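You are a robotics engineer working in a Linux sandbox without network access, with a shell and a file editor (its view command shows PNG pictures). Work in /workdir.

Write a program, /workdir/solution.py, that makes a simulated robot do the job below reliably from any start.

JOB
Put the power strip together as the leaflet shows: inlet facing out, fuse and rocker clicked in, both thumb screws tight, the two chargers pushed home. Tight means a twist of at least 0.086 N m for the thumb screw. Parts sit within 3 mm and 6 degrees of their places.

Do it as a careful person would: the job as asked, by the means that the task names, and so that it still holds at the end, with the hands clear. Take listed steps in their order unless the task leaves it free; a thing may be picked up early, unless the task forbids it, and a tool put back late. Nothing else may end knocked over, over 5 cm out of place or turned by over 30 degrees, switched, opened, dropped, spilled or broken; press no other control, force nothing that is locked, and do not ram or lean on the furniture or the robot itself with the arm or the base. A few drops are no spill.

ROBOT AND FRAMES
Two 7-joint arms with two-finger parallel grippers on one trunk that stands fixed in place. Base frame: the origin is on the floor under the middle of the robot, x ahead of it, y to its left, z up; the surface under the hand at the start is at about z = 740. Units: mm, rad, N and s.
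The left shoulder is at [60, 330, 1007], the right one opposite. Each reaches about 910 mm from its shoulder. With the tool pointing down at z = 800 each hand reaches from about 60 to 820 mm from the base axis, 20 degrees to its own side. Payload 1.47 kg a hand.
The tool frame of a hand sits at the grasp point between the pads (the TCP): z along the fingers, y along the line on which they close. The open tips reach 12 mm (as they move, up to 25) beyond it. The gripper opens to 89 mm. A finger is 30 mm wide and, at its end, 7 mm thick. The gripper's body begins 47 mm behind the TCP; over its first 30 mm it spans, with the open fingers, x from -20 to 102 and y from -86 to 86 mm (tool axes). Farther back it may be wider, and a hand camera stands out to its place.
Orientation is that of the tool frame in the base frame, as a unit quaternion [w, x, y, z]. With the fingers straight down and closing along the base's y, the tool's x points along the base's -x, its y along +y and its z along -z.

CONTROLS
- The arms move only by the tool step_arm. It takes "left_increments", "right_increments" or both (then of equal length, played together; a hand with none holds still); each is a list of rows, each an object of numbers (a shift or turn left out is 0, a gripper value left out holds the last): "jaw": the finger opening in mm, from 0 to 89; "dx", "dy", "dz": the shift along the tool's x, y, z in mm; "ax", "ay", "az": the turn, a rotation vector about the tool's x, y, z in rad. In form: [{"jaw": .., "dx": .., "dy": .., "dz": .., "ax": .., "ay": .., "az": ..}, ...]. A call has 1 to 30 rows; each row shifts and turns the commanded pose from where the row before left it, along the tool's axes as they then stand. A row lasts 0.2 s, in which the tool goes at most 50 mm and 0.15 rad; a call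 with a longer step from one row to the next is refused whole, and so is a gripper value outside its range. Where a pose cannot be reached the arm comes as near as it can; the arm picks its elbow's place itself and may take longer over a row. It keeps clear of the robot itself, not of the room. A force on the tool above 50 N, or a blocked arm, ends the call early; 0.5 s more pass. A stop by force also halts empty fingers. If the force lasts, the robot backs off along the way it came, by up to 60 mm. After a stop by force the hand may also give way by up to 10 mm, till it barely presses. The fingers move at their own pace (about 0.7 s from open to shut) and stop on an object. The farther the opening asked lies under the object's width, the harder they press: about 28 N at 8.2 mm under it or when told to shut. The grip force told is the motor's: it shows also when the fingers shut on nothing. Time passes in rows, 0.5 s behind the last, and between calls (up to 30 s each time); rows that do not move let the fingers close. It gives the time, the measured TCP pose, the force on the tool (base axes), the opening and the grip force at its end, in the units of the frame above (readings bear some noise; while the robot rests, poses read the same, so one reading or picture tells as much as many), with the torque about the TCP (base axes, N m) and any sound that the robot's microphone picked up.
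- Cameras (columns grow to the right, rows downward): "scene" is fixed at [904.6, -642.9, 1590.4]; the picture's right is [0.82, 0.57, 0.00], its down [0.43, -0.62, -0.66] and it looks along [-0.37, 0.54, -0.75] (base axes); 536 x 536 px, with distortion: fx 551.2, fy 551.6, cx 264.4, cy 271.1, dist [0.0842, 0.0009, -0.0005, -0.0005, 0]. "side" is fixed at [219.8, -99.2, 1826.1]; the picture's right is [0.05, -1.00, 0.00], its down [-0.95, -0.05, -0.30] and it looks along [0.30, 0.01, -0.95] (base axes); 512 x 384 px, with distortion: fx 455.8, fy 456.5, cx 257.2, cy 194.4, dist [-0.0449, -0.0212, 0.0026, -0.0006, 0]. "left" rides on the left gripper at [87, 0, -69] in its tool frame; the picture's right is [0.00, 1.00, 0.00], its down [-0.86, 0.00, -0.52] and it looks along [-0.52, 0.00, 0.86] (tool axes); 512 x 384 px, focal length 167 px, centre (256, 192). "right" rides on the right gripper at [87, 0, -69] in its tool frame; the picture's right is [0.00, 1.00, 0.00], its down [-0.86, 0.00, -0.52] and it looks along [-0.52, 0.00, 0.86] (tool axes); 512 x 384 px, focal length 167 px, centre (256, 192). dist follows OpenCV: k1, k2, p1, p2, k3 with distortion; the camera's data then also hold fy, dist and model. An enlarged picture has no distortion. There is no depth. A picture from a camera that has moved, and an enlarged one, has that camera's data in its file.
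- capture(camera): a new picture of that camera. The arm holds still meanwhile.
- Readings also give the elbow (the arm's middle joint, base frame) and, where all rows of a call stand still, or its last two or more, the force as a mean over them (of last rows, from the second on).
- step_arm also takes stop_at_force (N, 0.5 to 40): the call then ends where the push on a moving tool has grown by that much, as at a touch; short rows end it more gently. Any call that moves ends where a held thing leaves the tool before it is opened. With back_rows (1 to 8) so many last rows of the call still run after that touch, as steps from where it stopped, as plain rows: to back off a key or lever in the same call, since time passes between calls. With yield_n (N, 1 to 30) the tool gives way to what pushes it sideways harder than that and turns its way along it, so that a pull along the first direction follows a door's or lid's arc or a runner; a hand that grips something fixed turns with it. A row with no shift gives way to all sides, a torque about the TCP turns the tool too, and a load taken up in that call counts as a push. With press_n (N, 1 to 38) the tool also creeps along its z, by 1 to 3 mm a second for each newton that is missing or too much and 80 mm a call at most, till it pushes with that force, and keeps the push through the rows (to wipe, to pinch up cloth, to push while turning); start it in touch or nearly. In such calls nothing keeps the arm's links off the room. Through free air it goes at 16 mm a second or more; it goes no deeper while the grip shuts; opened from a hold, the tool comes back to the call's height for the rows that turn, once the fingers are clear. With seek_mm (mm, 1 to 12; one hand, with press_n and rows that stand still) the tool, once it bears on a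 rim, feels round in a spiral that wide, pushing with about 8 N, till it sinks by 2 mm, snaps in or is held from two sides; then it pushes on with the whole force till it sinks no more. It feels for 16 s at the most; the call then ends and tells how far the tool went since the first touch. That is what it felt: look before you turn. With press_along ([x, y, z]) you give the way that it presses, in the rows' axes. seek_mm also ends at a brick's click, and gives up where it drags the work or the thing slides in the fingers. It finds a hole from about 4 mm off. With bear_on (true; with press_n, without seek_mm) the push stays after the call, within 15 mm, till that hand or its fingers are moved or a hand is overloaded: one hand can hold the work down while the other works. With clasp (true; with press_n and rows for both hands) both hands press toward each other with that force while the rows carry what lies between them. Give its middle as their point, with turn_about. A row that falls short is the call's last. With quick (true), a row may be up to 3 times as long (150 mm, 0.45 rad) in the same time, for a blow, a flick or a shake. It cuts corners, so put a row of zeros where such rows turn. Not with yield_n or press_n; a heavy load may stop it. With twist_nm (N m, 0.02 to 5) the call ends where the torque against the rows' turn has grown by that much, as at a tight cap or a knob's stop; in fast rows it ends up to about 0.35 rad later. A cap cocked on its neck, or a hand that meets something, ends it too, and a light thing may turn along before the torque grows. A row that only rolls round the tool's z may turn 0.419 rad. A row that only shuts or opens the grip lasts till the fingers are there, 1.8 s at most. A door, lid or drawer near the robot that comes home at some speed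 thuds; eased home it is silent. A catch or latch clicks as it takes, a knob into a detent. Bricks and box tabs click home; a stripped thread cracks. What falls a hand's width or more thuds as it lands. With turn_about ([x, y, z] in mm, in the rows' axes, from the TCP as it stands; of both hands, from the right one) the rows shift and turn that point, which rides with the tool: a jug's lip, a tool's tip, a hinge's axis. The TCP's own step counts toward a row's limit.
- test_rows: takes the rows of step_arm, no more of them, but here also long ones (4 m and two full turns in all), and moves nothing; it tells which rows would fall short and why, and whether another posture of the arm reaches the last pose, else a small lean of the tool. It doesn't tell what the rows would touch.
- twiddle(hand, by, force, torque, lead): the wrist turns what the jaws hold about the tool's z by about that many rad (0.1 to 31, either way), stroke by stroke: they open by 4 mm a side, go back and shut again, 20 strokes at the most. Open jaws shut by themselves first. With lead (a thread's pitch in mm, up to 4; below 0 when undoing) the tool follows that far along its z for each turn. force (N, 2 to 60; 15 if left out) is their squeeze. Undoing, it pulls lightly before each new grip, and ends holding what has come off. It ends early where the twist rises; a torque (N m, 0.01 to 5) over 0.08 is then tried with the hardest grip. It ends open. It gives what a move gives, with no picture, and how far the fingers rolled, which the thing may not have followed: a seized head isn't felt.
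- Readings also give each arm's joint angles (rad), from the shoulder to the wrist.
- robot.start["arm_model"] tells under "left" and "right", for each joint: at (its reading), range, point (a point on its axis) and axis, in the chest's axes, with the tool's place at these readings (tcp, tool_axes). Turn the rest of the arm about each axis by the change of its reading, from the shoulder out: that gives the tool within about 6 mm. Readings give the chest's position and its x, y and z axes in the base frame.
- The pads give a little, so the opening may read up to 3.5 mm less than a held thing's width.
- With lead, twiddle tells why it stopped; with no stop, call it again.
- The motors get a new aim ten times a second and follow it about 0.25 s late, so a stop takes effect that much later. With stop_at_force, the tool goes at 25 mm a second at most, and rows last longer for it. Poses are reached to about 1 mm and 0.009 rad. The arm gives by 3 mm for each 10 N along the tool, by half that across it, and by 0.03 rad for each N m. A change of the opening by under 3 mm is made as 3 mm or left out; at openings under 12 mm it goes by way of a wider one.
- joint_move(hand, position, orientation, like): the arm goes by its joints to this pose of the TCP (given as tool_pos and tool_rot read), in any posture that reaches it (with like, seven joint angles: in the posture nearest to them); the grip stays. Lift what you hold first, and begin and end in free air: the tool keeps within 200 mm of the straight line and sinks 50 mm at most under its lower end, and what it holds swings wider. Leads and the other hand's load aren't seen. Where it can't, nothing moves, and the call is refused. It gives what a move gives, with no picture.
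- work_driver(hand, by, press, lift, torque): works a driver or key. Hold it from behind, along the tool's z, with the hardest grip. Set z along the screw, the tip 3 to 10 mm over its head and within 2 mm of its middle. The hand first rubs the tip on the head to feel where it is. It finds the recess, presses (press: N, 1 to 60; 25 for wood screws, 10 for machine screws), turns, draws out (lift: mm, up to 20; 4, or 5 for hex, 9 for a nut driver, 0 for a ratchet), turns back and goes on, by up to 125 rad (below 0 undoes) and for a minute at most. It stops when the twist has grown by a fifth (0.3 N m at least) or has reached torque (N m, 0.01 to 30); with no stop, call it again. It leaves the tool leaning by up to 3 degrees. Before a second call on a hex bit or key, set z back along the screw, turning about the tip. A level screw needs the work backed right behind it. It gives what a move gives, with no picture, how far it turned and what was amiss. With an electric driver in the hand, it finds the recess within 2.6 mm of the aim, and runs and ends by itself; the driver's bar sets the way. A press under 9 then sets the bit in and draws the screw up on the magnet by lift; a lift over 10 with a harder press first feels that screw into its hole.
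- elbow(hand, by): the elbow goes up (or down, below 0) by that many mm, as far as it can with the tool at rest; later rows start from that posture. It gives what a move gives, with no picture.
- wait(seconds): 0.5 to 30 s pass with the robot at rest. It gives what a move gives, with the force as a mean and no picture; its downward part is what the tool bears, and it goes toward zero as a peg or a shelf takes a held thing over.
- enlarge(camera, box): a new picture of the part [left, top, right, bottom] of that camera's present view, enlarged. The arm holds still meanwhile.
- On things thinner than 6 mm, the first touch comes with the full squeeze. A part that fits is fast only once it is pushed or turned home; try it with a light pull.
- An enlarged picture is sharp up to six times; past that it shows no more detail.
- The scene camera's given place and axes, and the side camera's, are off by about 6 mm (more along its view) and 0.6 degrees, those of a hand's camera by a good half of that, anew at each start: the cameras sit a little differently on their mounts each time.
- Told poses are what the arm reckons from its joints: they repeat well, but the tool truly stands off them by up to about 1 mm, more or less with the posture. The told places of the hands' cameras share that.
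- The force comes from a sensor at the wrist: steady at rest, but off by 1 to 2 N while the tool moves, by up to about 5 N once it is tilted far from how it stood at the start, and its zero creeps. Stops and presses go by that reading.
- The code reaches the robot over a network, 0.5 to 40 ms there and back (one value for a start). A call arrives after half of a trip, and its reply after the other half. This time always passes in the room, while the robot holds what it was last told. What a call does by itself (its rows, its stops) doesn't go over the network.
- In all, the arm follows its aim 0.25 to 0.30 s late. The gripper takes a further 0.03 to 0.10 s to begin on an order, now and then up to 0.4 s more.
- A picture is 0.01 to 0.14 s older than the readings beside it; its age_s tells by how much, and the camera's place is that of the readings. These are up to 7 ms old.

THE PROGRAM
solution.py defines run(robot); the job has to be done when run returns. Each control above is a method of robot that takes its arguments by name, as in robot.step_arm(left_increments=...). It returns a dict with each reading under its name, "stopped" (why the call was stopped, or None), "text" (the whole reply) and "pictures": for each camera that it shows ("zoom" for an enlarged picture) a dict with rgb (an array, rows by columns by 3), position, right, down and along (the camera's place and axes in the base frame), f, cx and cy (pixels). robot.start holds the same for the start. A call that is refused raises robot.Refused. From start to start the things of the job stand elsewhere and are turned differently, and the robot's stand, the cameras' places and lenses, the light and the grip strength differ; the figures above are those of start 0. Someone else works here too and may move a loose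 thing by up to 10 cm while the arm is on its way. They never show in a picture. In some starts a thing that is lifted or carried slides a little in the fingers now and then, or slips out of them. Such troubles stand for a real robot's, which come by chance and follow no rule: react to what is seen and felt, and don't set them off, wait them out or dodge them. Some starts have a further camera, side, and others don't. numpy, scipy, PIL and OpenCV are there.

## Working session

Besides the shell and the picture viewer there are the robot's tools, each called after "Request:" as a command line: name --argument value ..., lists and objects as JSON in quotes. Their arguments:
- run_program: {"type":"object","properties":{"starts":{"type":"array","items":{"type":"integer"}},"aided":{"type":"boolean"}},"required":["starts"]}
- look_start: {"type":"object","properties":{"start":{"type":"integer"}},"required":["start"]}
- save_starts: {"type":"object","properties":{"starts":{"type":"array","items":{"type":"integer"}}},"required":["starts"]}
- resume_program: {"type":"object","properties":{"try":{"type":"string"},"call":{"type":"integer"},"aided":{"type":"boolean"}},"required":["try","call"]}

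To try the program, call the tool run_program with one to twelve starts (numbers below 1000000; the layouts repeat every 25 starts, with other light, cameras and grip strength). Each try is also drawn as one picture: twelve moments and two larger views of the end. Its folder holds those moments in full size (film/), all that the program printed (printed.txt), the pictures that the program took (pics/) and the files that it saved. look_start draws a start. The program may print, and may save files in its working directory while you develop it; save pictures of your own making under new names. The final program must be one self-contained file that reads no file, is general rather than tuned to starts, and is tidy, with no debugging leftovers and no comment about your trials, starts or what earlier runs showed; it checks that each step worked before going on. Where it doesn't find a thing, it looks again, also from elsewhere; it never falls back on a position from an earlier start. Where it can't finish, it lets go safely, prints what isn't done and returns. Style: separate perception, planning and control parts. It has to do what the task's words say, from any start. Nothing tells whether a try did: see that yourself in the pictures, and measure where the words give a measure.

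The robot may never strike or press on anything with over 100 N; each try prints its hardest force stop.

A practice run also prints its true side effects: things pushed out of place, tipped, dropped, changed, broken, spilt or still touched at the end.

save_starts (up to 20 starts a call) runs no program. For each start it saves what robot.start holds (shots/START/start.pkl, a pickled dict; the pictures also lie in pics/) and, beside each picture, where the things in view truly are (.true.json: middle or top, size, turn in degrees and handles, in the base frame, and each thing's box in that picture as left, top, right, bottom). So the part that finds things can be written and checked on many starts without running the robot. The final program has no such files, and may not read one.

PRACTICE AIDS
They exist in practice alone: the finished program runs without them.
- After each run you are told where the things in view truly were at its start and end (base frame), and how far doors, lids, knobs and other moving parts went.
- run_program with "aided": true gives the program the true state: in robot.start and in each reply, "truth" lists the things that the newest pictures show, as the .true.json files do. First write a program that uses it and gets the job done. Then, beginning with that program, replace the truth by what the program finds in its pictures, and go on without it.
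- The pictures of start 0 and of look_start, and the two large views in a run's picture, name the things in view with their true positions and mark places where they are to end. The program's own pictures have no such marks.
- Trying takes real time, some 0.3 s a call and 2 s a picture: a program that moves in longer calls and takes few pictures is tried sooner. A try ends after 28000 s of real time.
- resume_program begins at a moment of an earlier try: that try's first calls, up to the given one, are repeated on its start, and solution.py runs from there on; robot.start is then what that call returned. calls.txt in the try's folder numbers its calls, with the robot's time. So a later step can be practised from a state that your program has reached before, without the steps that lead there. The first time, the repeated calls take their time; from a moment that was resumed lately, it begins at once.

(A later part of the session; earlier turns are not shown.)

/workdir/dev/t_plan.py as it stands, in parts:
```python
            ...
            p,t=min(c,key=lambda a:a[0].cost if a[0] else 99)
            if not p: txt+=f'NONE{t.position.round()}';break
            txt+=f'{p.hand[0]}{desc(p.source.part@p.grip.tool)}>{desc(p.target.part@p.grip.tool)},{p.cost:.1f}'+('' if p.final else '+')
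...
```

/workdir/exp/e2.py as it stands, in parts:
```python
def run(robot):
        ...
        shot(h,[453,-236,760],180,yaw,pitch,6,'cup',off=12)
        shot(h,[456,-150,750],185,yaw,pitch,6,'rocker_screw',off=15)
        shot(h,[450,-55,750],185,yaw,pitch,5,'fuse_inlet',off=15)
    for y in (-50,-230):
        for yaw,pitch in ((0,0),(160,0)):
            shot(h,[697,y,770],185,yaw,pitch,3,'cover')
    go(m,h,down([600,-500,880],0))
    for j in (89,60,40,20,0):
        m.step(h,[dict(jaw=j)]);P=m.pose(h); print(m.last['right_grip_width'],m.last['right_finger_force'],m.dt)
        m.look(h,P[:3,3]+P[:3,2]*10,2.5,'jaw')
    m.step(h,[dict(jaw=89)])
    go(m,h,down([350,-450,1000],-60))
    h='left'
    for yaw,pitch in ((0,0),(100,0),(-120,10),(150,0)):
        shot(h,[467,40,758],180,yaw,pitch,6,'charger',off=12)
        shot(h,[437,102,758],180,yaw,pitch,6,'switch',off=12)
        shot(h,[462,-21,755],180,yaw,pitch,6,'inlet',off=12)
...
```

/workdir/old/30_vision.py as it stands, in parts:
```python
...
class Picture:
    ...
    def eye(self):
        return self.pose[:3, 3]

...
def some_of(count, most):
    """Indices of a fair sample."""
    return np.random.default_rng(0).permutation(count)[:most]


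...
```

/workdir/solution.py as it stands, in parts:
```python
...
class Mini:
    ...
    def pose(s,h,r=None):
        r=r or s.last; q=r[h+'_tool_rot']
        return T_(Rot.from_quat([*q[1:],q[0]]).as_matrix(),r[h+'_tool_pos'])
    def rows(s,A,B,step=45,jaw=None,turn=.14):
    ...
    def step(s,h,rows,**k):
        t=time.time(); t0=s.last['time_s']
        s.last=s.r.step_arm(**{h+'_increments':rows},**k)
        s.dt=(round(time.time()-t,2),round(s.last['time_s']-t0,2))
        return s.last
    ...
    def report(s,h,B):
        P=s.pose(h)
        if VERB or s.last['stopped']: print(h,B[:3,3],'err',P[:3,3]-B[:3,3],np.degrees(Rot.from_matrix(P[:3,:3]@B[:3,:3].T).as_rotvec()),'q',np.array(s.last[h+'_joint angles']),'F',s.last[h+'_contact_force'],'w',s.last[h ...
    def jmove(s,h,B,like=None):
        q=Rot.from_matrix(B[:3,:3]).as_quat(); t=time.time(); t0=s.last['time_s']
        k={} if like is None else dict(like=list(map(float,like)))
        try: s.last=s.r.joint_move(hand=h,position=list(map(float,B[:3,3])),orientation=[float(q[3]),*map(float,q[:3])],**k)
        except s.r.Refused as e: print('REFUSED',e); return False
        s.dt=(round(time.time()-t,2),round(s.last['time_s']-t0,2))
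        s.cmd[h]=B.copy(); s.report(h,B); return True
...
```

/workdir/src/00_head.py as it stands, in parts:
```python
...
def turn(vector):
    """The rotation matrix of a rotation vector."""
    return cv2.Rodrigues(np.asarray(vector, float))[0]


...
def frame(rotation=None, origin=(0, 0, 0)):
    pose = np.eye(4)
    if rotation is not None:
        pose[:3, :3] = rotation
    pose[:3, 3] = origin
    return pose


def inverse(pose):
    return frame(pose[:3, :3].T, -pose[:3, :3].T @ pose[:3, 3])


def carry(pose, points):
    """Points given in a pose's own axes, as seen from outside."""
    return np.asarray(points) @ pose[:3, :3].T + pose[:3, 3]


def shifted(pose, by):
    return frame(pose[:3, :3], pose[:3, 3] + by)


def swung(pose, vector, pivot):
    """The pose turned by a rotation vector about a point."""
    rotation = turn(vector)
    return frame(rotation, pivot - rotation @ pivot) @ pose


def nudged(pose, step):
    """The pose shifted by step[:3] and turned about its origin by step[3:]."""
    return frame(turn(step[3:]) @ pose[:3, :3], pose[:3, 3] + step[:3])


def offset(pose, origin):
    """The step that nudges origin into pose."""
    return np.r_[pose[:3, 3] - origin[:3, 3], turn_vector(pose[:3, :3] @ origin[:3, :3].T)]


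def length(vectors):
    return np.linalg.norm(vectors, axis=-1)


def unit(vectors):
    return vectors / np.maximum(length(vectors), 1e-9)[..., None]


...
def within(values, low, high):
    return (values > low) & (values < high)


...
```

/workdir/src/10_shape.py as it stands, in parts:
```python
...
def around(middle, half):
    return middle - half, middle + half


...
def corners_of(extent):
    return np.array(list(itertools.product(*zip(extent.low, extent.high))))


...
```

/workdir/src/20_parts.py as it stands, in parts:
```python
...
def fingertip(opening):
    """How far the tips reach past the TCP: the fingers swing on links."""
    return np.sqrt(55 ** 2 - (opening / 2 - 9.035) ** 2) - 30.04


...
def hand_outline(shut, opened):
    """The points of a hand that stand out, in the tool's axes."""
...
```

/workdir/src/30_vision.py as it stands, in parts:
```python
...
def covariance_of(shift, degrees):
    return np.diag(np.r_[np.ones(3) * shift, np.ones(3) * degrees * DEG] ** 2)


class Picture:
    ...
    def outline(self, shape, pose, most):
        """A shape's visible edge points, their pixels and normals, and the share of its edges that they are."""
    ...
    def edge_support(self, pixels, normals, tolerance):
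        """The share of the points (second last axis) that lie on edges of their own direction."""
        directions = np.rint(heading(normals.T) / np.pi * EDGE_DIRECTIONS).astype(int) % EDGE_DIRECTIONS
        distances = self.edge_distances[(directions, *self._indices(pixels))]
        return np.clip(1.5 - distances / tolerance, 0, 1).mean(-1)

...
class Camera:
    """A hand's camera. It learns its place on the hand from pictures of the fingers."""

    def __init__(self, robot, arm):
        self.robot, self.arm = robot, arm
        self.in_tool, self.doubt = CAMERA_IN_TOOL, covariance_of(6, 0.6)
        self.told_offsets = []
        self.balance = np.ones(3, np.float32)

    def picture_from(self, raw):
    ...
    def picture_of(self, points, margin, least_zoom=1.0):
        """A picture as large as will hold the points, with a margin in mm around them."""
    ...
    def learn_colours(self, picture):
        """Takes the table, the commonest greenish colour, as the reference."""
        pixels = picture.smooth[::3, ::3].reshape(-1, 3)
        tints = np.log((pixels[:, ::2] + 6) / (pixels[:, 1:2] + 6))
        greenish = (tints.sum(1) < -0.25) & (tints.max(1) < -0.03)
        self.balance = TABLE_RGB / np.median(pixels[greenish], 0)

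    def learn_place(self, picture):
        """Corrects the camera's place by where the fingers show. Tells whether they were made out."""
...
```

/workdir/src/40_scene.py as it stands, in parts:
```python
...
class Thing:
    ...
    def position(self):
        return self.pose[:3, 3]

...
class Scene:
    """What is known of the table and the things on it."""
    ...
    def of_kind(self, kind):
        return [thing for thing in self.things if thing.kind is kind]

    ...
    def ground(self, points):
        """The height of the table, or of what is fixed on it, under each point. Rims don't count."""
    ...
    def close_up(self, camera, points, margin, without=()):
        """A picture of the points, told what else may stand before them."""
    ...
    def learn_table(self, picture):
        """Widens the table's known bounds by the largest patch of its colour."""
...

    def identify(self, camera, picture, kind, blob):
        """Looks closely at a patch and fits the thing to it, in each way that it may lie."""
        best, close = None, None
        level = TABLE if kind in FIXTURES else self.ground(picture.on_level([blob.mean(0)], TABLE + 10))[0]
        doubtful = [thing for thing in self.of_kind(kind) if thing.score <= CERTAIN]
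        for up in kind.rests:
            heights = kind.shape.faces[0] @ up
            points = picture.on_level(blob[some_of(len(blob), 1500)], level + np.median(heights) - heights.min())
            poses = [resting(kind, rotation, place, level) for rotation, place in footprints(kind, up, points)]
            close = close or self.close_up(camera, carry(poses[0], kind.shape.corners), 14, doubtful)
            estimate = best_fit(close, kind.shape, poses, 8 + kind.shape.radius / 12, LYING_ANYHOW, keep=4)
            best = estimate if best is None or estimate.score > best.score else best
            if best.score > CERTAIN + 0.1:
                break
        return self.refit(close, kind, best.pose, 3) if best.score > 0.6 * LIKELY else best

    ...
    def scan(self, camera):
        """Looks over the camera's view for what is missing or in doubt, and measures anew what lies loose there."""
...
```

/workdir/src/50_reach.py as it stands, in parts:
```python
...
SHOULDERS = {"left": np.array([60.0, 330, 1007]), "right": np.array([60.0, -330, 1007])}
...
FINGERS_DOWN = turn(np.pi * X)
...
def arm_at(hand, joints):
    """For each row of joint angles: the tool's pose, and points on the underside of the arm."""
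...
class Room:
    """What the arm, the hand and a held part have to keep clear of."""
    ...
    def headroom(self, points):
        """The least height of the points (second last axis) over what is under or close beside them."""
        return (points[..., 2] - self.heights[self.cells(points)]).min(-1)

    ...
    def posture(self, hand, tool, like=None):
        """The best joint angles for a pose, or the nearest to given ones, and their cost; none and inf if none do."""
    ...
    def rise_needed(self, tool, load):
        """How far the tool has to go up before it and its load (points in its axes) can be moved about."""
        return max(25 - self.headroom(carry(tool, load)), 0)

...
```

```bash
cd /workdir && head -c 900 runs/007_start0/calls.txt; cat > src/70_arm.py <<'E'
# ======================================================================================================================
# Control
# ======================================================================================================================

BRISK, WARY, GENTLE = 30, 5, 1.2    # mm a row


class Trouble(Exception):
    """A step didn't go as it should."""


def poses_between(start, goal, stride):
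    step = offset(goal, start)
    count = int(max(length(step[:3]) / stride, length(step[3:]) / 0.1)) + 1
    return [nudged(start, step * (k + 1) / count) for k in range(count)]


class Arm:
    """An arm's readings and its plain moves."""

    def __init__(self, robot, hand):
        self.robot, self.hand = robot, hand
        self.camera = Camera(robot, self)
        self._read(robot.start)
        self.aim = self.pose

    def _read(self, reply):
        rotation = Rotation.from_quat(np.roll(reply[f"{self.hand}_tool_rot"], -1)).as_matrix()
        self.pose = frame(rotation, reply[f"{self.hand}_tool_pos"])
        self.joints = np.array(reply[f"{self.hand}_joint angles"])
        self.force = np.array(reply[f"{self.hand}_contact_force"])
        self.opening = max(reply[f"{self.hand}_grip_width"], 0)

    def _call(self, control, **arguments):
        try:
            reply = control(**arguments)
        except self.robot.Refused as refusal:
            raise Trouble(f"a move was refused: {refusal}") from None
        self._read(reply)
        return reply

    def follow(self, poses, jaw=None, **options):
        """Moves through the poses, a row for each, and gives the last reply."""
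        for first in range(0, len(poses), 30):
            rows = []
            for pose in poses[first:first + 30]:
                step, self.aim = offset(inverse(self.aim) @ pose, np.eye(4)), pose
                rows.append(dict(zip(("dx", "dy", "dz", "ax", "ay", "az"), step.tolist())))
            if jaw is not None:
                rows[0]["jaw"] = float(min(jaw, WIDEST))
            reply = self._call(self.robot.step_arm, **{f"{self.hand}_increments": rows}, **options)
            if reply["stopped"] or "out of reach" in reply["text"] or "press_n" in options:
                self.aim = self.pose
                break
        return reply

    def move(self, goal, stride=BRISK, **options):
        return self.follow(poses_between(self.aim, goal, stride), **options)

    def settle(self, goal):
        """Moves to a pose and makes up for what the readings say is missing."""
        self.move(goal)
        for _ in range(2):
            missing = offset(goal, self.pose)
            if length(missing[:2]) > 0.3 or length(missing[3:]) > 0.25 * DEG:
                self.move(nudged(self.aim, missing))

    def set_jaw(self, opening):
        self.follow([self.aim] * int(1 + abs(opening - self.opening) / 25), jaw=opening)

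    def swing(self, joints):
        """Goes to a posture by the joints, in pieces over which the tool keeps close to a straight line."""
        tools = arm_at(self.hand, np.linspace(self.joints, joints, 9))[0]
        places = tools[:, :3, 3]
        if (length(places - np.linspace(places[0], places[-1], 9)).max() > 120
                or places[:, 2].min() < places[[0, -1], 2].min() - 30):
            self.swing((self.joints + joints) / 2)
            return self.swing(joints)
        reply = self._call(self.robot.joint_move, hand=self.hand, position=places[-1].tolist(), like=joints.tolist(),
                           orientation=np.roll(Rotation.from_matrix(tools[-1, :3, :3]).as_quat(), 1).tolist())
        self.aim = self.pose if reply["stopped"] else tools[-1]
        if reply["stopped"]:
            raise Trouble(f"the arm was stopped on its way: {reply['stopped']}")

    def twiddle(self, **arguments):
        reply = self._call(self.robot.twiddle, hand=self.hand, **arguments)
        self.aim = self.pose
        return reply


E
cat > src/80_work.py <<'E'
class Worker:
    """Does the steps, with one hand at a time while the other waits aside."""

    def __init__(self, robot):
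        self.scene = Scene()
        self.arms = {hand: Arm(robot, hand) for hand in HANDS}
        self.arm = self.arms["right"]
        self.held, self.in_hand = None, None

    # Getting about

    def room(self):
        return Room(self.scene, [self.held])

    def load(self):
        """Points of the hand and of what it holds, in the tool's axes."""
        hand = hand_outline(self.arm.opening, self.arm.opening)
        if not self.held:
            return hand
        points = self.held.kind.shape.points
        return np.vstack([hand, carry(self.in_hand, points[some_of(len(points), 200)])])

    def travel(self, tool, like=None):
        room = self.room()
        joints = room.posture(self.arm.hand, tool, like)[0]
        way = joints is not None and room.way(self.arm.hand, self.arm.joints, joints, self.load())
        if not way:
            raise Trouble("no free way was found for the arm")
        for station in way:
            self.arm.swing(station)

    def hover_over(self, tool, like):
        self.travel(shifted(tool, max(self.room().rise_needed(tool, self.load()), 30 if self.held else 50) * Z), like)

    def withdraw(self, least=0):
        rise = max(self.room().rise_needed(self.arm.pose, self.load()), least)
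        if rise > 3:
            self.arm.follow(poses_between(self.arm.aim, shifted(self.arm.aim, min(rise, 15) * Z), WARY)[:-1]
                            + poses_between(shifted(self.arm.aim, min(rise, 15) * Z), shifted(self.arm.aim, rise * Z), 15))

    def park(self):
        side = np.sign(SHOULDERS[self.arm.hand][1])
        self.travel(frame(turn(side * 20 * DEG * Z) @ FINGERS_DOWN, (290, side * 470, 1020)))

    def use(self, hand):
        if hand != self.arm.hand:
            self.park()
            self.arm = self.arms[hand]

    # Looking

    def prepare(self):
        """Learns the colours, the table and the cameras' places on the hands."""
        for arm in self.arms.values():
            arm.camera.learn_colours(arm.camera.picture((256, 192), 1))
            self.scene.learn_table(arm.camera.picture((256, 192), 1))
            for opening in (WIDEST, 60, 36, 16):
                arm.set_jaw(opening)
                arm.camera.study_fingers()
            arm.set_jaw(WIDEST)
        self.use("left")

    def look_at(self, point, distance, yaw=0):
        """Brings a camera over a point. Tells whether it got there."""
        self.use("left" if point[1] > 0 else "right")
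        tool = viewpoint(self.room(), self.arm.hand, point, distance, yaw)
        if tool is not None:
            self.travel(tool)
        return tool is not None

    def survey(self):
        near, middle = self.scene.table_low[0], (self.scene.table_low[1] + self.scene.table_high[1]) / 2
        for ahead, aside in ((130, 350), (340, 350), (340, 0), (130, 0), (130, -350), (340, -350)):
            if self.look_at(np.array([near + ahead, middle + aside, TABLE]), 370):
                self.scene.scan(self.arm.camera)

    def locate(self, seat):
        """Measures where a seat is, by the base around it or, once that is on, by the cover."""
        guide, guide_on_base = self.scene.of_kind(BASE)[0], np.eye(4)
        for cover in self.scene.of_kind(COVER):
            if cover.seated and seat.kind is not COVER:
                guide, guide_on_base = cover, next(other.pose for other in SEATS if other.kind is COVER)
        on_guide = inverse(guide_on_base) @ seat.pose
        picture = self.scene.close_up(self.arm.camera, carry(guide.pose @ on_guide, seat.kind.shape.corners), 45,
                                      [guide, self.held])
        if self.held:
            picture.obstacles.append((self.held.kind.shape, picture.tool @ self.in_hand, 1.0))
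        estimate = best_fit(picture, guide.kind.shape, [guide.pose], 4, covariance_of(1.5, (0.2, 0.2, 0.4)))
        return estimate.pose @ on_guide

    def measure_held(self):
        """Measures how the part sits between the fingers."""
        shape = self.held.kind.shape
        picture = self.arm.camera.picture_of(carry(self.arm.pose @ self.in_hand, shape.corners), 8)
        axes, tips = picture.tool[:3, :3], carry(picture.tool, 18 * Z)
        both = np.kron(np.eye(2), axes)
        poses = [swung(picture.tool @ self.in_hand, angle * axes[:, 1], tips) for angle in (0,)]
        estimate = best_fit(picture, shape, poses, 3, both @ covariance_of((1.5, 0.7, 0.7), (1.5, 3, 1.5)) @ both.T, axes.T[:2])
        if estimate.score < 0.2:
            raise Trouble(f"the {self.held.kind.name} isn't seen between the fingers")
        self.in_hand = inverse(picture.tool) @ estimate.pose

    # Handling

    def approach(self, things, goal):
        """Plans a carry of one of these things and comes to hover over it. Gives the thing and the carry."""
        for _ in range(4):
            plans = [(plan_transfer(Room(self.scene, [thing]), thing, goal), thing) for thing in things]
            plans = [plan for plan in plans if plan[0]]
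            if not plans:
                raise Trouble("no grip was found")
            transfer, thing = min(plans, key=lambda plan: plan[0].cost)
            self.use(transfer.hand)
            grip, before = transfer.grip, thing.pose
            gap = Room(self.scene, [thing]).gap(transfer.source.part @ grip.tool, grip.width, grip.opening())
            self.hover_over(transfer.source.part @ grip.tool, transfer.source.joints)
            for other in list(self.scene.things):
                if other.loose and other is not thing and length(other.points - self.arm.pose[:3, 3] * [1, 1, 0] - TABLE * Z).min() < 55:
                    self.scene.follow(self.arm.camera, other)
            if not self.scene.follow(self.arm.camera, thing):
                raise Trouble(f"the {thing.kind.name} isn't where it was")
            transfer.source.part = thing.pose @ inverse(before) @ transfer.source.part
            if Room(self.scene, [thing]).gap(transfer.source.part @ grip.tool, grip.width, grip.opening()) > min(0.7 * gap, 2):
                return thing, transfer
        raise Trouble("the plan didn't settle")

    def pick(self, thing, transfer):
        arm, grip, room = self.arm, transfer.grip, Room(self.scene, [thing])
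        tool = transfer.source.part @ grip.tool
        opening = next((grip.opening(play) for play in (14, 11, 8)
                        if room.gap(tool, grip.width, grip.opening(play)) > 2.5), grip.opening())
        tips = carry(tool, hand_outline(grip.width, opening))
        height = (tips[:, 2] - self.scene.ground(tips)).min()
        arm.set_jaw(opening)
        arm.move(frame(tool[:3, :3], (*tool[:2, 3], arm.aim[2, 3])))
        if arm.move(shifted(tool, max(3 - height, 0) * Z), WARY, stop_at_force=5)["stopped"]:
            raise Trouble("the fingers met something on their way down")
        if height < 3:
            touched = arm.move(shifted(tool, -(height + 3) * Z), 0.6, stop_at_force=3)["stopped"]
            arm.move(shifted(arm.aim, min(height, 1.5) * Z) if touched else tool)
        arm.set_jaw(0)
        if not within(arm.opening - grip.width, -4.5, 3):
            raise Trouble(f"the fingers shut to {arm.opening:.1f} mm, not on the {thing.kind.name}")
        self.held, self.in_hand = thing, inverse(grip.tool)
        self.withdraw(30)
        self.measure_held()

    def let_go(self, pose, width):
        self.arm.set_jaw(width)
        self.held.pose, self.held = pose, None

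    def lower(self, part):
        """Lowers the held part toward a pose till it bears on something. Gives how much too high it then is."""
        arm, tool = self.arm, part @ inverse(self.in_hand)
        drop = arm.pose[2, 3] - tool[2, 3]
        arm.move(shifted(arm.aim, -(drop + 3.5) * Z), GENTLE, stop_at_force=3.5)
        return arm.pose[2, 3] - tool[2, 3]

    def put_down(self, transfer):
        self.hover_over(transfer.target.part @ inverse(self.in_hand), transfer.target.joints)
        self.measure_held()
        self.arm.move(shifted(transfer.target.part, 7 * Z) @ inverse(self.in_hand), WARY, stop_at_force=5)
        self.lower(transfer.target.part)
        self.let_go(transfer.target.part, transfer.grip.opening(10))
        self.withdraw(50)
        self.arm.set_jaw(WIDEST)

    def insert(self, seat, goal, transfer):
        arm, twin, thing = self.arm, inverse(goal) @ transfer.target.part, self.held
        self.hover_over(goal @ twin @ inverse(self.in_hand), transfer.target.joints)
        self.measure_held()
        part = shifted(self.locate(seat), seat.standoff * Z) @ twin
        entry = max(4 - self.room().headroom(carry(part, seat.kind.shape.points)), 6)
        arm.settle(shifted(part, entry * Z) @ inverse(self.in_hand))
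        self.measure_held()
        part = shifted(self.locate(seat), seat.standoff * Z) @ twin
        arm.settle(shifted(part, entry * Z) @ inverse(self.in_hand))
        high = self.lower(part)
        print("  high", round(high, 2))
        if high > 2:
            down = (-arm.pose[2, :3]).tolist()
            arm.follow([arm.aim] * 2, press_n=8, seek_mm=3, press_along=down)
            high = arm.pose[2, 3] - (part @ inverse(self.in_hand))[2, 3]
            print("  after seek", round(high, 2))
        self.measure_held()
        self.let_go(arm.pose @ self.in_hand, transfer.grip.opening())
        self.withdraw(45)
        arm.set_jaw(WIDEST)

    def do(self, seat):
        goal = shifted(self.scene.of_kind(BASE)[0].pose @ seat.pose, seat.standoff * Z)
        things = [thing for thing in self.scene.of_kind(seat.kind) if thing.loose]
        for _ in range(3):
            thing, transfer = self.approach(things, goal)
            self.pick(thing, transfer)
            if transfer.final:
                self.insert(seat, goal, transfer)
                thing.seated = True
                return thing
            self.put_down(transfer)
            things = [thing]


def run(robot):
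    worker = Worker(robot)
    worker.prepare()
    worker.survey()
    for seat in SEATS:
        worker.do(seat)
E
python3 - <<'E'
p='/workdir/src/30_vision.py';s=open(p).read()
s=s.rstrip('\n')+'''

    def study_fingers(self):
        """Refines the camera's place by pictures of the fingertips: of each alone, once it is roughly known."""
        tip = corners_of(box(16, around(self.arm.opening / 2 + 5, 6), around(fingertip(self.arm.opening) - 8, 8), ""))
        tips = [tip, tip * [1, -1, 1]]
        for points in tips if self.doubt[:3, :3].trace() < 4 and self.arm.opening > 20 else [np.vstack(tips)]:
            self.learn_place(self.picture_of(carry(self.arm.pose, points), 2 + np.sqrt(self.doubt[:3, :3].trace())))


'''
open(p,'w').write(s)
p='/workdir/src/50_reach.py';s=open(p).read()
s+='''def viewpoint(room, hand, point, distance, yaw):
    """A pose of the tool that has its camera over a point, or as nearly over it as the arm reaches."""
    rotation = turn(yaw * Z) @ FINGERS_DOWN @ turn(10 * DEG * Y)
    upright = frame(rotation, point + distance * Z - rotation @ CAMERA_IN_TOOL[:3, 3])
    for lean in np.arange(0, 50, 7) * DEG:
        tool = swung(upright, lean * unit(np.cross(Z, SHOULDERS[hand] - point)), point)
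        if not room.rise_needed(tool, hand_outline(0, WIDEST)) and room.posture(hand, tool)[1] < 1:
            return tool
    return None


'''
open(p,'w').write(s)
E
cat > dev/hook.py <<'E'

# ---------------------------------------------------------------- dev hooks (never in the final file)
import pickle, time, base64, zlib, traceback, sys
np.set_printoptions(precision=2, suppress=True, linewidth=200)
_LOG = open('log.txt', 'w'); _N = dict(call=0, pic=0, fit=0); _FITS = []
def log(*a): print(*a, file=_LOG, flush=True)
_print = print
def print(*a, **k):
    _print(*a, **k) if k.get('file') else _print('>>', *a, file=_LOG, flush=True)
class Spy:
    def __init__(s, r): s.r = r; s.start = r.start; s.Refused = r.Refused; s.last = r.start
    def __getattr__(s, name):
        f = getattr(s.r, name)
        def g(**k):
            try: r = f(**k)
            except s.Refused as e: log('  REFUSED', name, e); raise
            _N['call'] += 1
            if name == 'enlarge':
                _N['pic'] += 1; r['pictures']['zoom']['n'] = _N['call']; s.truth = r.get('truth'); return r
            h = k.get('hand') or ('left' if 'left_increments' in k else 'right'); s.last = r
            rows = k.get(h + '_increments', []); opt = {a: (np.round(b, 2).tolist()) for a, b in k.items() if 'increments' not in a and a not in ('hand', 'position', 'orientation', 'like')}
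            extra = [l for l in r['text'].split('\n') if l and not l.startswith(('left_', 'right_', 'time_s', 'chest'))]
            log(f"  #{_N['call']} t{r['time_s']:.1f} {name[:4]} {h[0]} n{len(rows)} j{rows[0].get('jaw','') if rows else ''}", opt or '', np.array(r[h + '_tool_pos']), 'F', np.array(r[h + '_contact_force']), 'w', r[h + '_grip_width'], r[h + '_finger_force'],
                ('dq %.2f' % np.abs(np.array(k['like']) - r[h + '_joint angles']).max()) if 'like' in k else '', *extra)
            return r
        return g
_pf = Camera.picture_from
def _picture_from(s, raw):
    p = _pf(s, raw); p.n = raw.get('n'); p.hand = s.arm.hand; return p
Camera.picture_from = _picture_from
KINDS = {k.name: k for k in [*COUNTS, LEAFLET]}; _SH = {id(k.shape): k.name for k in KINDS.values()}
def _overlay(p, shape, T, lab):
    im = p.rgb[:, :, ::-1].copy(); P, uv, n, _ = p.outline(shape, T, 900)
    for u, nn in zip(uv, n): cv2.circle(im, tuple(np.round(u * 8).astype(int)), 7, (0, 255, 0) if p.edge_support(u[None], nn[None], 1.6) > .5 else (0, 0, 255), -1, cv2.LINE_AA, 3)
    cv2.putText(im, lab, (3, 16), 0, .55, (0, 255, 255), 1, cv2.LINE_AA); return im
def _note(who, p, shape, start, e):
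    d = offset(e.pose, start); name = _SH.get(id(shape), '?')
    if 'held' in who: d = np.kron(np.eye(2), p.tool[:3, :3]).T @ d
    log(f'  fit#{p.n} {who} {name} e{e.edges:.2f} c{e.colour:.2f} seen{e.seen:.2f} d', d[:3], d[3:] / DEG, 'at', e.pose[:3, 3])
    cv2.imwrite(f'f{p.n:04d}_{who}.jpg', _overlay(p, shape, e.pose, f'{p.n} {who} {e.edges:.2f} {e.colour:.2f}'), [1, 92])
    _FITS.append(dict(n=p.n, who=who, kind=name, start=start, pose=e.pose, tool=p.tool, cam=p.pose, balance=p.balance, hand=p.hand, edges=e.edges, colour=e.colour, opening=_W.arm.opening,
                      obstacles=[(_SH.get(id(a), 'hand'), b, c) for a, b, c in p.obstacles]))
_bf = best_fit
def best_fit(p, shape, poses, *a, **k):
    e = _bf(p, shape, poses, *a, **k); who = sys._getframe(1).f_code.co_name
    if who not in ('refit', 'identify'): _note(who, p, shape, poses[0], e)
    return e
_rf = Scene.refit
def _refit(s, p, kind, pose, r):
    e = _rf(s, p, kind, pose, r)
    if sys._getframe(2).f_code.co_name != 'scan': _note('follow', p, kind.shape, pose, e)
    return e
Scene.refit = _refit
_pt = plan_transfer
def plan_transfer(room, thing, *a, **k):
    t = time.time(); p = _pt(room, thing, *a, **k); ln = lambda T: round(np.arccos(np.clip(-T[2, 2], -1, 1)) / DEG)
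    log(f' plan {thing.kind.name}', thing.position, f'{time.time()-t:.1f}s', p and (p.hand, 'w', float(p.grip.width), 'lean', ln(p.source.part @ p.grip.tool), ln(p.target.part @ p.grip.tool), 'cost', round(float(p.cost), 2), p.final, inverse(p.grip.tool)[:3, 3]))
    return p
def save_state(w, tag):
    st = dict(things=[(t.kind.name, t.pose, t.score, t.seated) for t in w.scene.things], scene={k: v for k, v in vars(w.scene).items() if k != 'things'}, hand=w.arm.hand, call=_N['call'],
              arms={h: (a.aim, {k: v for k, v in vars(a.camera).items() if k not in ('robot', 'arm')}) for h, a in w.arms.items()})
    pickle.dump(st, open(f'state_{tag}.pkl', 'wb')); log(f'== state {tag} call {_N["call"]} cpu {time.process_time():.0f}')
def load_state(w, blob):
    st = pickle.loads(zlib.decompress(base64.b64decode(blob))); vars(w.scene).update(st['scene']); w.arm = w.arms[st['hand']]; _N['call'] = st['call']
    w.scene.things = [Thing(KINDS[n], p, s, d) for n, p, s, d in st['things']]
    for h, (aim, cam) in st['arms'].items(): w.arms[h].aim = aim; vars(w.arms[h].camera).update(cam)
_wi = Worker.__init__
def _init(s, r):
    global _W
    _W = s; _wi(s, r)
Worker.__init__ = _init
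_do = Worker.do
def _do2(s, seat):
    i = [a is seat for a in SEATS].index(True); save_state(s, i); log('STEP', i, seat.kind.name)
    if i == 0:
        for h, a in s.arms.items(): log('mount', h, offset(a.camera.in_tool, CAMERA_IN_TOOL) / [1, 1, 1, DEG, DEG, DEG], np.sqrt(np.diag(a.camera.doubt)) / [1, 1, 1, DEG, DEG, DEG])
        log('table', s.scene.table_low, s.scene.table_high, [(t.kind.name[:6], *t.position.round().astype(int).tolist(), round(float(t.score), 2)) for t in s.scene.things])
    return _do(s, seat)
Worker.do = _do2
_run = run
def main(robot): _run(robot)
def run(robot):
    try: main(Spy(robot))
    except Exception: log(traceback.format_exc()); _print(traceback.format_exc()[-300:])
    pickle.dump(_FITS, open('fits.pkl', 'wb')); save_state(_W, 'end')
E
cat > mk.py <<'E'
#!/usr/bin/env python3
# mk.py final | mk.py dev [exp.py] [state.pkl]
import sys,glob,base64,zlib
s=''.join(open(f).read().rstrip('\n')+'\n\n\n' for f in sorted(glob.glob('/workdir/src/*.py'))).rstrip('\n')+'\n'
if sys.argv[1]=='dev':
    s+=open('/workdir/dev/hook.py').read()
    for a in sys.argv[2:]:
        s+=open(a).read() if a.endswith('.py') else f'\nSTATE={base64.b64encode(zlib.compress(open(a,"rb").read()))!r}\n'
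open('/workdir/solution.py','w').write(s);compile(s,'solution.py','exec')
E
chmod +x mk.py; cat > exp/e5.py <<'E'
def main(robot):
    w=Worker(robot);w.prepare();w.survey()
    for i in (0,1,2,4,5,6,7):
        w.do(SEATS[i])
E
./mk.py dev exp/e5.py
```

```text
1 4.9 s joint_move
2 8.7 s joint_move
3 9.6 s step_arm
4 9.7 s enlarge
5 9.7 s enlarge
6 12.9 s joint_move
7 13.9 s step_arm
8 13.9 s enlarge
9 13.9 s enlarge
10 15.0 s step_arm
11 15.1 s enlarge
12 15.1 s enlarge
13 16.2 s step_arm
14 16.2 s enlarge
15 16.2 s enlarge
16 17.6 s step_arm
17 17.6 s enlarge
18 17.6 s enlarge
19 21.5 s joint_move
20 23.0 s step_arm
21 23.0 s enlarge
22 23.1 s enlarge
23 24.6 s step_arm
24 24.6 s enlarge
25 24.6 s enlarge
26 26.0 s step_arm
27 26.0 s enlarge
28 26.0 s enlarge
29 27.4 s step_arm
30 27.4 s enlarge
31 27.4 s enlarge
32 30.2 s joint_move
33 32.6 s joint_move
34 33.5 s step_arm
35 33.5 s enlarge
36 33.6 s enlarge
37 33.6 s enlarge
38 33.6 s enlarge
39 35.0 s step_arm
40 35.0 s enlarge
41 35.0 s enlarge
42 35.0 s enlarge
43 35.0 s enlarge
44 36.2 s step_arm
45 36.2 s enlarge
46 36.2 s enlarge
47 36.2 s enlarge
48 36.2 s enlarge
49 37.8 s step_arm
5
```

Request:
run_program --starts '[1017]'

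```text
start 1017: the program ran to its end; ended at 348 s after 329 calls; force stops 0; side effects: none; picture: runs/008_start1017/film.png
truly, at the start (base frame, mm): copper earth bar middle [577.0, 17.0, 749.0], turned 7.0 degrees; brass contact rail middle [569.0, 140.0, 758.0], turned -90.0 degrees; brass contact rail middle [492.0, 270.0, 756.0], turned -76.0 degrees; mains inlet middle [371.0, 95.0, 752.0], turned 70.0 degrees; switch block middle [461.0, -113.0, 759.0], turned -105.0 degrees; socket cup middle [411.0, -624.0, 758.0], turned 81.0 degrees; socket cup middle [415.0, -317.0, 758.0], turned 4.0 degrees; socket cup middle [556.0, -485.0, 758.0], turned 18.0 degrees; socket cup middle [470.0, -486.0, 758.0], turned -167.0 degrees; strip cover middle [634.0, -194.0, 756.0], turned -98.0 degrees; cartridge fuse middle [419.0, -162.0, 743.0], turned -93.0 degrees; red rocker middle [402.0, -57.0, 748.0], turned -106.0 degrees; thumb screw middle [601.0, 126.0, 757.0], turned -87.0 degrees; thumb screw middle [348.0, -196.0, 749.0], turned -33.0 degrees; green charger middle [688.0, 109.0, 758.0], turned -112.0 degrees; yellow charger middle [389.0, 242.0, 758.0], turned -55.0 degrees
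truly, at the end (base frame, mm): copper earth bar middle [535.0, -219.0, 762.0], turned -90.0 degrees; brass contact rail middle [544.0, -218.0, 763.0], turned -90.0 degrees; brass contact rail middle [526.0, -218.0, 763.0], turned -90.0 degrees; mains inlet middle [535.0, -35.0, 765.0], turned -90.0 degrees; switch block middle [536.0, -104.0, 772.0], turned -90.0 degrees; socket cup middle [411.0, -624.0, 758.0], turned 81.0 degrees; socket cup middle [536.0, -149.0, 771.0], turned 90.0 degrees; socket cup middle [556.0, -485.0, 758.0], turned 18.0 degrees; socket cup middle [536.0, -196.0, 771.0], turned -90.0 degrees; strip cover middle [634.0, -194.0, 756.0], turned -98.0 degrees; cartridge fuse middle [419.0, -162.0, 743.0], turned -93.0 degrees; red rocker middle [402.0, -57.0, 748.0], turned -106.0 degrees; thumb screw middle [601.0, 126.0, 757.0], turned -87.0 degrees; thumb screw middle [348.0, -196.0, 749.0], turned -33.0 degrees; green charger middle [688.0, 109.0, 758.0], turned -112.0 degrees; yellow charger middle [389.0, 242.0, 758.0], turned -55.0 degrees
```

```bash
cd /workdir && grep -n -A70 'state 0' runs/008_start1017/log.txt | cut -d- -f2- | cut -c1-230 | grep -v '^table'
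```

```text
19:== state 0 call 147 cpu 53
STEP 0 earth bar
mount left [ 2.04  3.48 -4.75  0.47 -0.09 -0.12] [0.02 0.01 0.03 0.03 0.08 0.03]
mount right [-1.94 -3.1   2.1   0.43  0.36  0.34] [0.02 0.01 0.03 0.02 0.08 0.03]
 plan earth bar [572.4   26.46 767.03] 1.6s ('right', 'w', 13.5, 'lean', 20, 0, 'cost', 2.38, True, array([ 0.  ,  0.  , 24.91]))
  #148 t90.8 join r n0 j  [568.6  34.7 840. ] F [-0.7 -0.6 -0.1] w 88.7 0.1 dq 0.02
  fit#149 follow earth bar e0.94 c0.94 seen1.00 d [  5.21  -9.87 -17.48] [19.52  4.84 -0.53] at [577.61  16.59 749.55]
  #150 t93.5 step r n3 j27.5  [570.1  34.9 840.6] F [-0.3  0.2  0. ] w 27.5 0.1  right joints allow a turn about the tool's z of: [4.363, -2.269]
  #151 t94.8 step r n4 j  [577.   17.5 841.5] F [-0.2  0.3 -0.1] w 27.5 0.1  right joints allow a turn about the tool's z of: [4.538, -2.269]
  #152 t98.2 step r n14 j {'stop_at_force': 5} [577.3  16.6 774.4] F [-0.1 -0.1  0.1] w 27.5 0.1  right joints allow a turn about the tool's z of: [4.712, -2.443]
  #153 t99.6 step r n2 j0.0  [577.4  16.7 774.6] F [-0.3 -0.2  0.2] w 13.9 27.7  right joints allow a turn about the tool's z of: [4.712, -2.443]
  #154 t101.1 step r n5 j  [577.6  17.  815.2] F [ 0.1 -0.2 -0.7] w 13.9 28.4  right joints allow a turn about the tool's z of: [4.538, -2.269]
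  fit#155 measure_held earth bar e0.89 c0.83 seen0.84 d [0.12 0.46 0.43] [ 0.3  -1.53  0.27] at [578.07  16.68 789.83]
  #156 t102.2 join r n0 j  [577.   16.9 854.1] F [ 0.1 -0.5  0.1] w 13.9 27.9 dq 0.03
  #157 t104.4 join r n0 j  [ 535.8 -218.8  848.9] F [-0.4 -0.5 -0.3] w 13.9 28.2 dq 0.01
  fit#158 measure_held earth bar e0.96 c0.89 seen0.84 d [-0.41 -0.51  0.15] [-0.27  1.56 -0.24] at [ 536.3  -219.35  823.64]
  fit#159 locate base e0.87 c0.87 seen0.73 d [-2.14 -0.18 -0.85] [ 0.04 -0.03  0.07] at [ 535.04 -179.82  746.84]
  #160 t105.4 step r n1 j  [ 535.6 -218.4  829.2] F [ 0.5 -0.1  0.1] w 13.9 27.7  right joints allow a turn about the tool's z of: [2.967, -4.014]
  #161 t106.2 step r n1 j  [ 535.5 -219.   828.5] F [ 0.3  0.  -0.2] w 13.9 28.2  right joints allow a turn about the tool's z of: [2.967, -4.014]
  fit#162 measure_held earth bar e0.93 c0.88 seen0.84 d [ 0.03  0.17 -0.09] [-0.01  0.1  -0.  ] at [ 535.19 -218.82  803.13]
  fit#163 locate base e0.83 c0.78 seen0.63 d [-2.08  0.02 -0.81] [ 0.01 -0.03  0.07] at [ 535.1  -179.63  746.89]
  #164 t107.2 step r n1 j  [ 535.5 -218.9  828.7] F [ 0.4 -0.1 -0.3] w 13.9 28.1  right joints allow a turn about the tool's z of: [2.967, -4.014]
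  #165 t108.0 step r n1 j  [ 534.7 -217.7  828.4] F [ 0.1 -0.1 -0.2] w 13.9 27.6  right joints allow a turn about the tool's z of: [2.967, -4.014]
  #166 t108.8 step r n1 j  [ 536.5 -219.3  830.1] F [ 0.2 -0.3 -0.3] w 13.9 28.4  right joints allow a turn about the tool's z of: [2.967, -4.014]
  #167 t115.3 step r n30 j {'stop_at_force': 3.5} [ 536.1 -218.7  792.7] F [-0.3 -0.1 -0.3] w 13.9 28.4  right joints allow a turn about the tool's z of: [3.491, -4.014]
  #168 t117.4 step r n9 j {'stop_at_force': 3.5} [ 535.6 -218.7  787.5] F [-0.6 -0.2  0.7] w 13.9 27.9  right joints allow a turn about the tool's z of: [3.491, -4.014] stopped in row 8 (right hand): the force on the tool changed 
>>   high -0.29
  fit#169 measure_held earth bar e0.88 c0.61 seen0.82 d [ 0.07  0.15 -1.06] [-0.29 -7.25 -0.65] at [ 535.4  -219.14  763.3 ]
  #170 t118.5 step r n1 j18.5  [ 535.6 -218.7  787.5] F [-0.2 -0.1  0. ] w 18.0 0.0  right joints allow a turn about the tool's z of: [3.491, -4.014]
  #171 t120.2 step r n6 j  [ 535.4 -218.8  832.6] F [ 0.2 -0.1 -0.2] w 18.0 0.2  right joints allow a turn about the tool's z of: [2.967, -4.014]
  #172 t122.0 step r n3 j89.0  [ 535.6 -218.7  832.8] F [-0.2 -0.4  0. ] w 88.7 0.0  right joints allow a turn about the tool's z of: [2.967, -4.014]
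== state 1 call 172 cpu 56
STEP 1 rail
 plan rail [567.95 140.83 757.42] 5.0s ('right', 'w', 8.5, 'lean', 14, 15, 'cost', 2.61, True, array([-11.39,  23.  ,  25.69]))
 plan rail [490.84 270.21 755.66] 2.8s ('left', 'w', 8.5, 'lean', 14, 15, 'cost', 2.9, True, array([-11.39,  23.  ,  25.69]))
  #173 t131.7 join r n0 j  [573.  163.5 835.8] F [ 0.3  0.  -0.1] w 88.7 0.0 dq 0.01
  fit#174 follow thumb screw e0.80 c0.74 seen1.00 d [ 0.54 -0.02 -0.21] [-0.1  -0.01  0.19] at [600.09 126.96 756.21]
  fit#175 follow rail e0.87 c0.94 seen1.00 d [ 0.64 -0.44 -0.15] [-0.34 -0.54  0.07] at [568.58 140.39 757.27]
  #176 t133.9 step r n3 j22.5  [572.  163.7 835.2] F [ 0.3 -0.6  0.1] w 22.4 0.1  right joints allow a turn about the tool's z of: [2.443, -4.189]
  #177 t134.7 step r n1 j  [573.  162.8 835.5] F [ 0.2 -0.3  0.1] w 22.4 0.1  right joints allow a turn about the tool's z of: [2.443, -4.189]
  #178 t137.4 step r n11 j {'stop_at_force': 5} [573.  163.3 785.4] F [ 0.  -0.2 -0.3] w 22.4 0.2  right joints allow a turn about the tool's z of: [2.443, -4.363]
  #179 t138.4 step r n1 j0.0  [573.  163.2 785.4] F [ 0.1 -0.1 -0.1] w 8.8 27.8  right joints allow a turn about the tool's z of: [2.443, -4.363]
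  #180 t140.0 step r n5 j  [572.5 164.  815.2] F [ 0.   0.1 -0.1] w 8.8 27.6  right joints allow a turn about the tool's z of: [2.443, -4.363]
  fit#181 measure_held rail e0.85 c0.98 seen0.85 d [-0.17  0.05  0.34] [-0.02 -0.7  -0.14] at [567.73 140.69 786.96]
  #182 t142.3 join r n0 j  [ 550.3 -195.7  852.5] F [ 0.2  0.2 -0.3] w 8.8 28.2 dq 0.01
  fit#183 measure_held rail e0.77 c0.83 seen0.85 d [-0.   -0.05  0.02] [-0.03 -0.41 -0.05] at [ 546.4  -218.65  824.27]
  fit#184 locate base e0.83 c0.87 seen0.58 d [-1.77  0.1  -1.12] [0.01 0.04 0.01] at [ 535.41 -179.54  746.58]
  #185 t143.4 step r n1 j  [ 548.6 -195.7  832.1] F [-0.3  0.  -0.1] w 8.8 28.1  right joints allow a turn about the tool's z of: [3.491, -3.665]
  #186 t144.2 step r n1 j  [ 549.2 -195.1  831.6] F [ 0.   0.1 -0.3] w 8.8 28.1  right joints allow a turn about the tool's z of: [3.491, -4.189]
  #187 t144.9 step r n1 j  [ 549.2 -195.3  832.4] F [ 0.2 -0.2 -0.7] w 8.8 27.8  right joints allow a turn about the tool's z of: [3.491, -3.665]
  fit#188 measure_held rail e0.79 c0.81 seen0.85 d [-0.01  0.03  0.02] [0.04 0.23 0.03] at [ 545.01 -218.48  804.05]
  fit#189 locate base e0.80 c0.77 seen0.59 d [-1.76 -0.17 -1.11] [0.02 0.07 0.03] at [ 535.42 -179.81  746.59]
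  #190 t145.9 step r n1 j  [ 549.2 -195.3  832.4] F [ 0.3  0.1 -0.4] w 8.8 28.1  right joints allow a turn about the tool's z of: [3.491, -3.665]
  #191 t146.7 step r n1 j  [ 548.7 -196.9  831.1] F [ 0.1  0.  -0.5] w 8.8 27.8  right joints allow a turn about the tool's z of: [3.491, -3.665]
  #192 t147.5 step r n1 j  [ 549.  -195.4  832.5] F [-0.2 -0.1 -0.4] w 8.8 28.1  right joints allow a turn about the tool's z of: [3.491, -3.665]
  #193 t154.0 step r n30 j {'stop_at_force': 3.5} [ 549.6 -194.8  798.2] F [ 0.1  0.1 -0.3] w 8.8 27.4  right joints allow a turn about the tool's z of: [3.491, -4.189]
  #194 t155.9 step r n8 j {'stop_at_force': 3.5} [ 549.5 -194.9  794.4] F [-0.2 -0.3  0. ] w 8.8 27.7  right joints allow a turn about the tool's z of: [3.491, -4.189] stopped in row 7 (right hand): the force on the tool changed b
>>   high 3.58
  #195 t163.1 step r n2 j {'press_n': 8, 'seek_mm': 3, 'press_along': [-0.27, 0.0, 0.96]} [ 547.  -194.5  790. ] F [ 1.  -0.3  0.4] w 8.8 27.7  right joints allow a turn about the tool's z of: [3.491, -4.189] the right tool went s
>>   after seek -0.82
  fit#196 measure_held rail e0.80 c0.73 seen0.85 d [ 0.13 -0.04 -0.27] [ 0.64 -0.12 -0.06] at [ 543.24 -218.05  762.41]
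  #197 t164.2 step r n1 j13.5  [ 546.9 -194.5  789.9] F [ 0.2  0.  -0.2] w 12.9 0.1  right joints allow a turn about the tool's z of: [3.491, -4.189]
  #198 t166.0 step r n6 j  [ 547.3 -194.1  835.4] F [0.  0.3 0.4] w 12.9 0.1  right joints allow a turn about the tool's z of: [3.491, -3.665]
  #199 t167.9 step r n4 j89.0  [ 547.1 -194.3  835.2] F [ 0.3  0.  -0.1] w 88.7 0.0  right joints allow a turn about the tool's z of: [3.491, -3.665]
== state 2 call 199 cpu 65
STEP 2 rail
 plan rail [490.84 270.21 755.66] 3.6s ('left', 'w', 8.5, 'lean', 4, 0, 'cost', 3.28, True, array([ 6.  , 23.  , 27.25]))
  #200 t173.5 join r n0 j  [ 289.7 -469.8 1019.9] F [0.  0.1 0.4] w 88.7 0.1 dq 0.02
  #201 t176.0 join l n0 j  [479.6 293.7 831.5] F [-0.3  0.2 -0.4] w 88.7 0.0 dq 0.03
  fit#202 follow rail e0.80 c0.85 seen1.00 d [ 0.23 -0.3  -0.07] [ 0.23 -0.54 -0.01] at [491.07 269.91 755.59]
```

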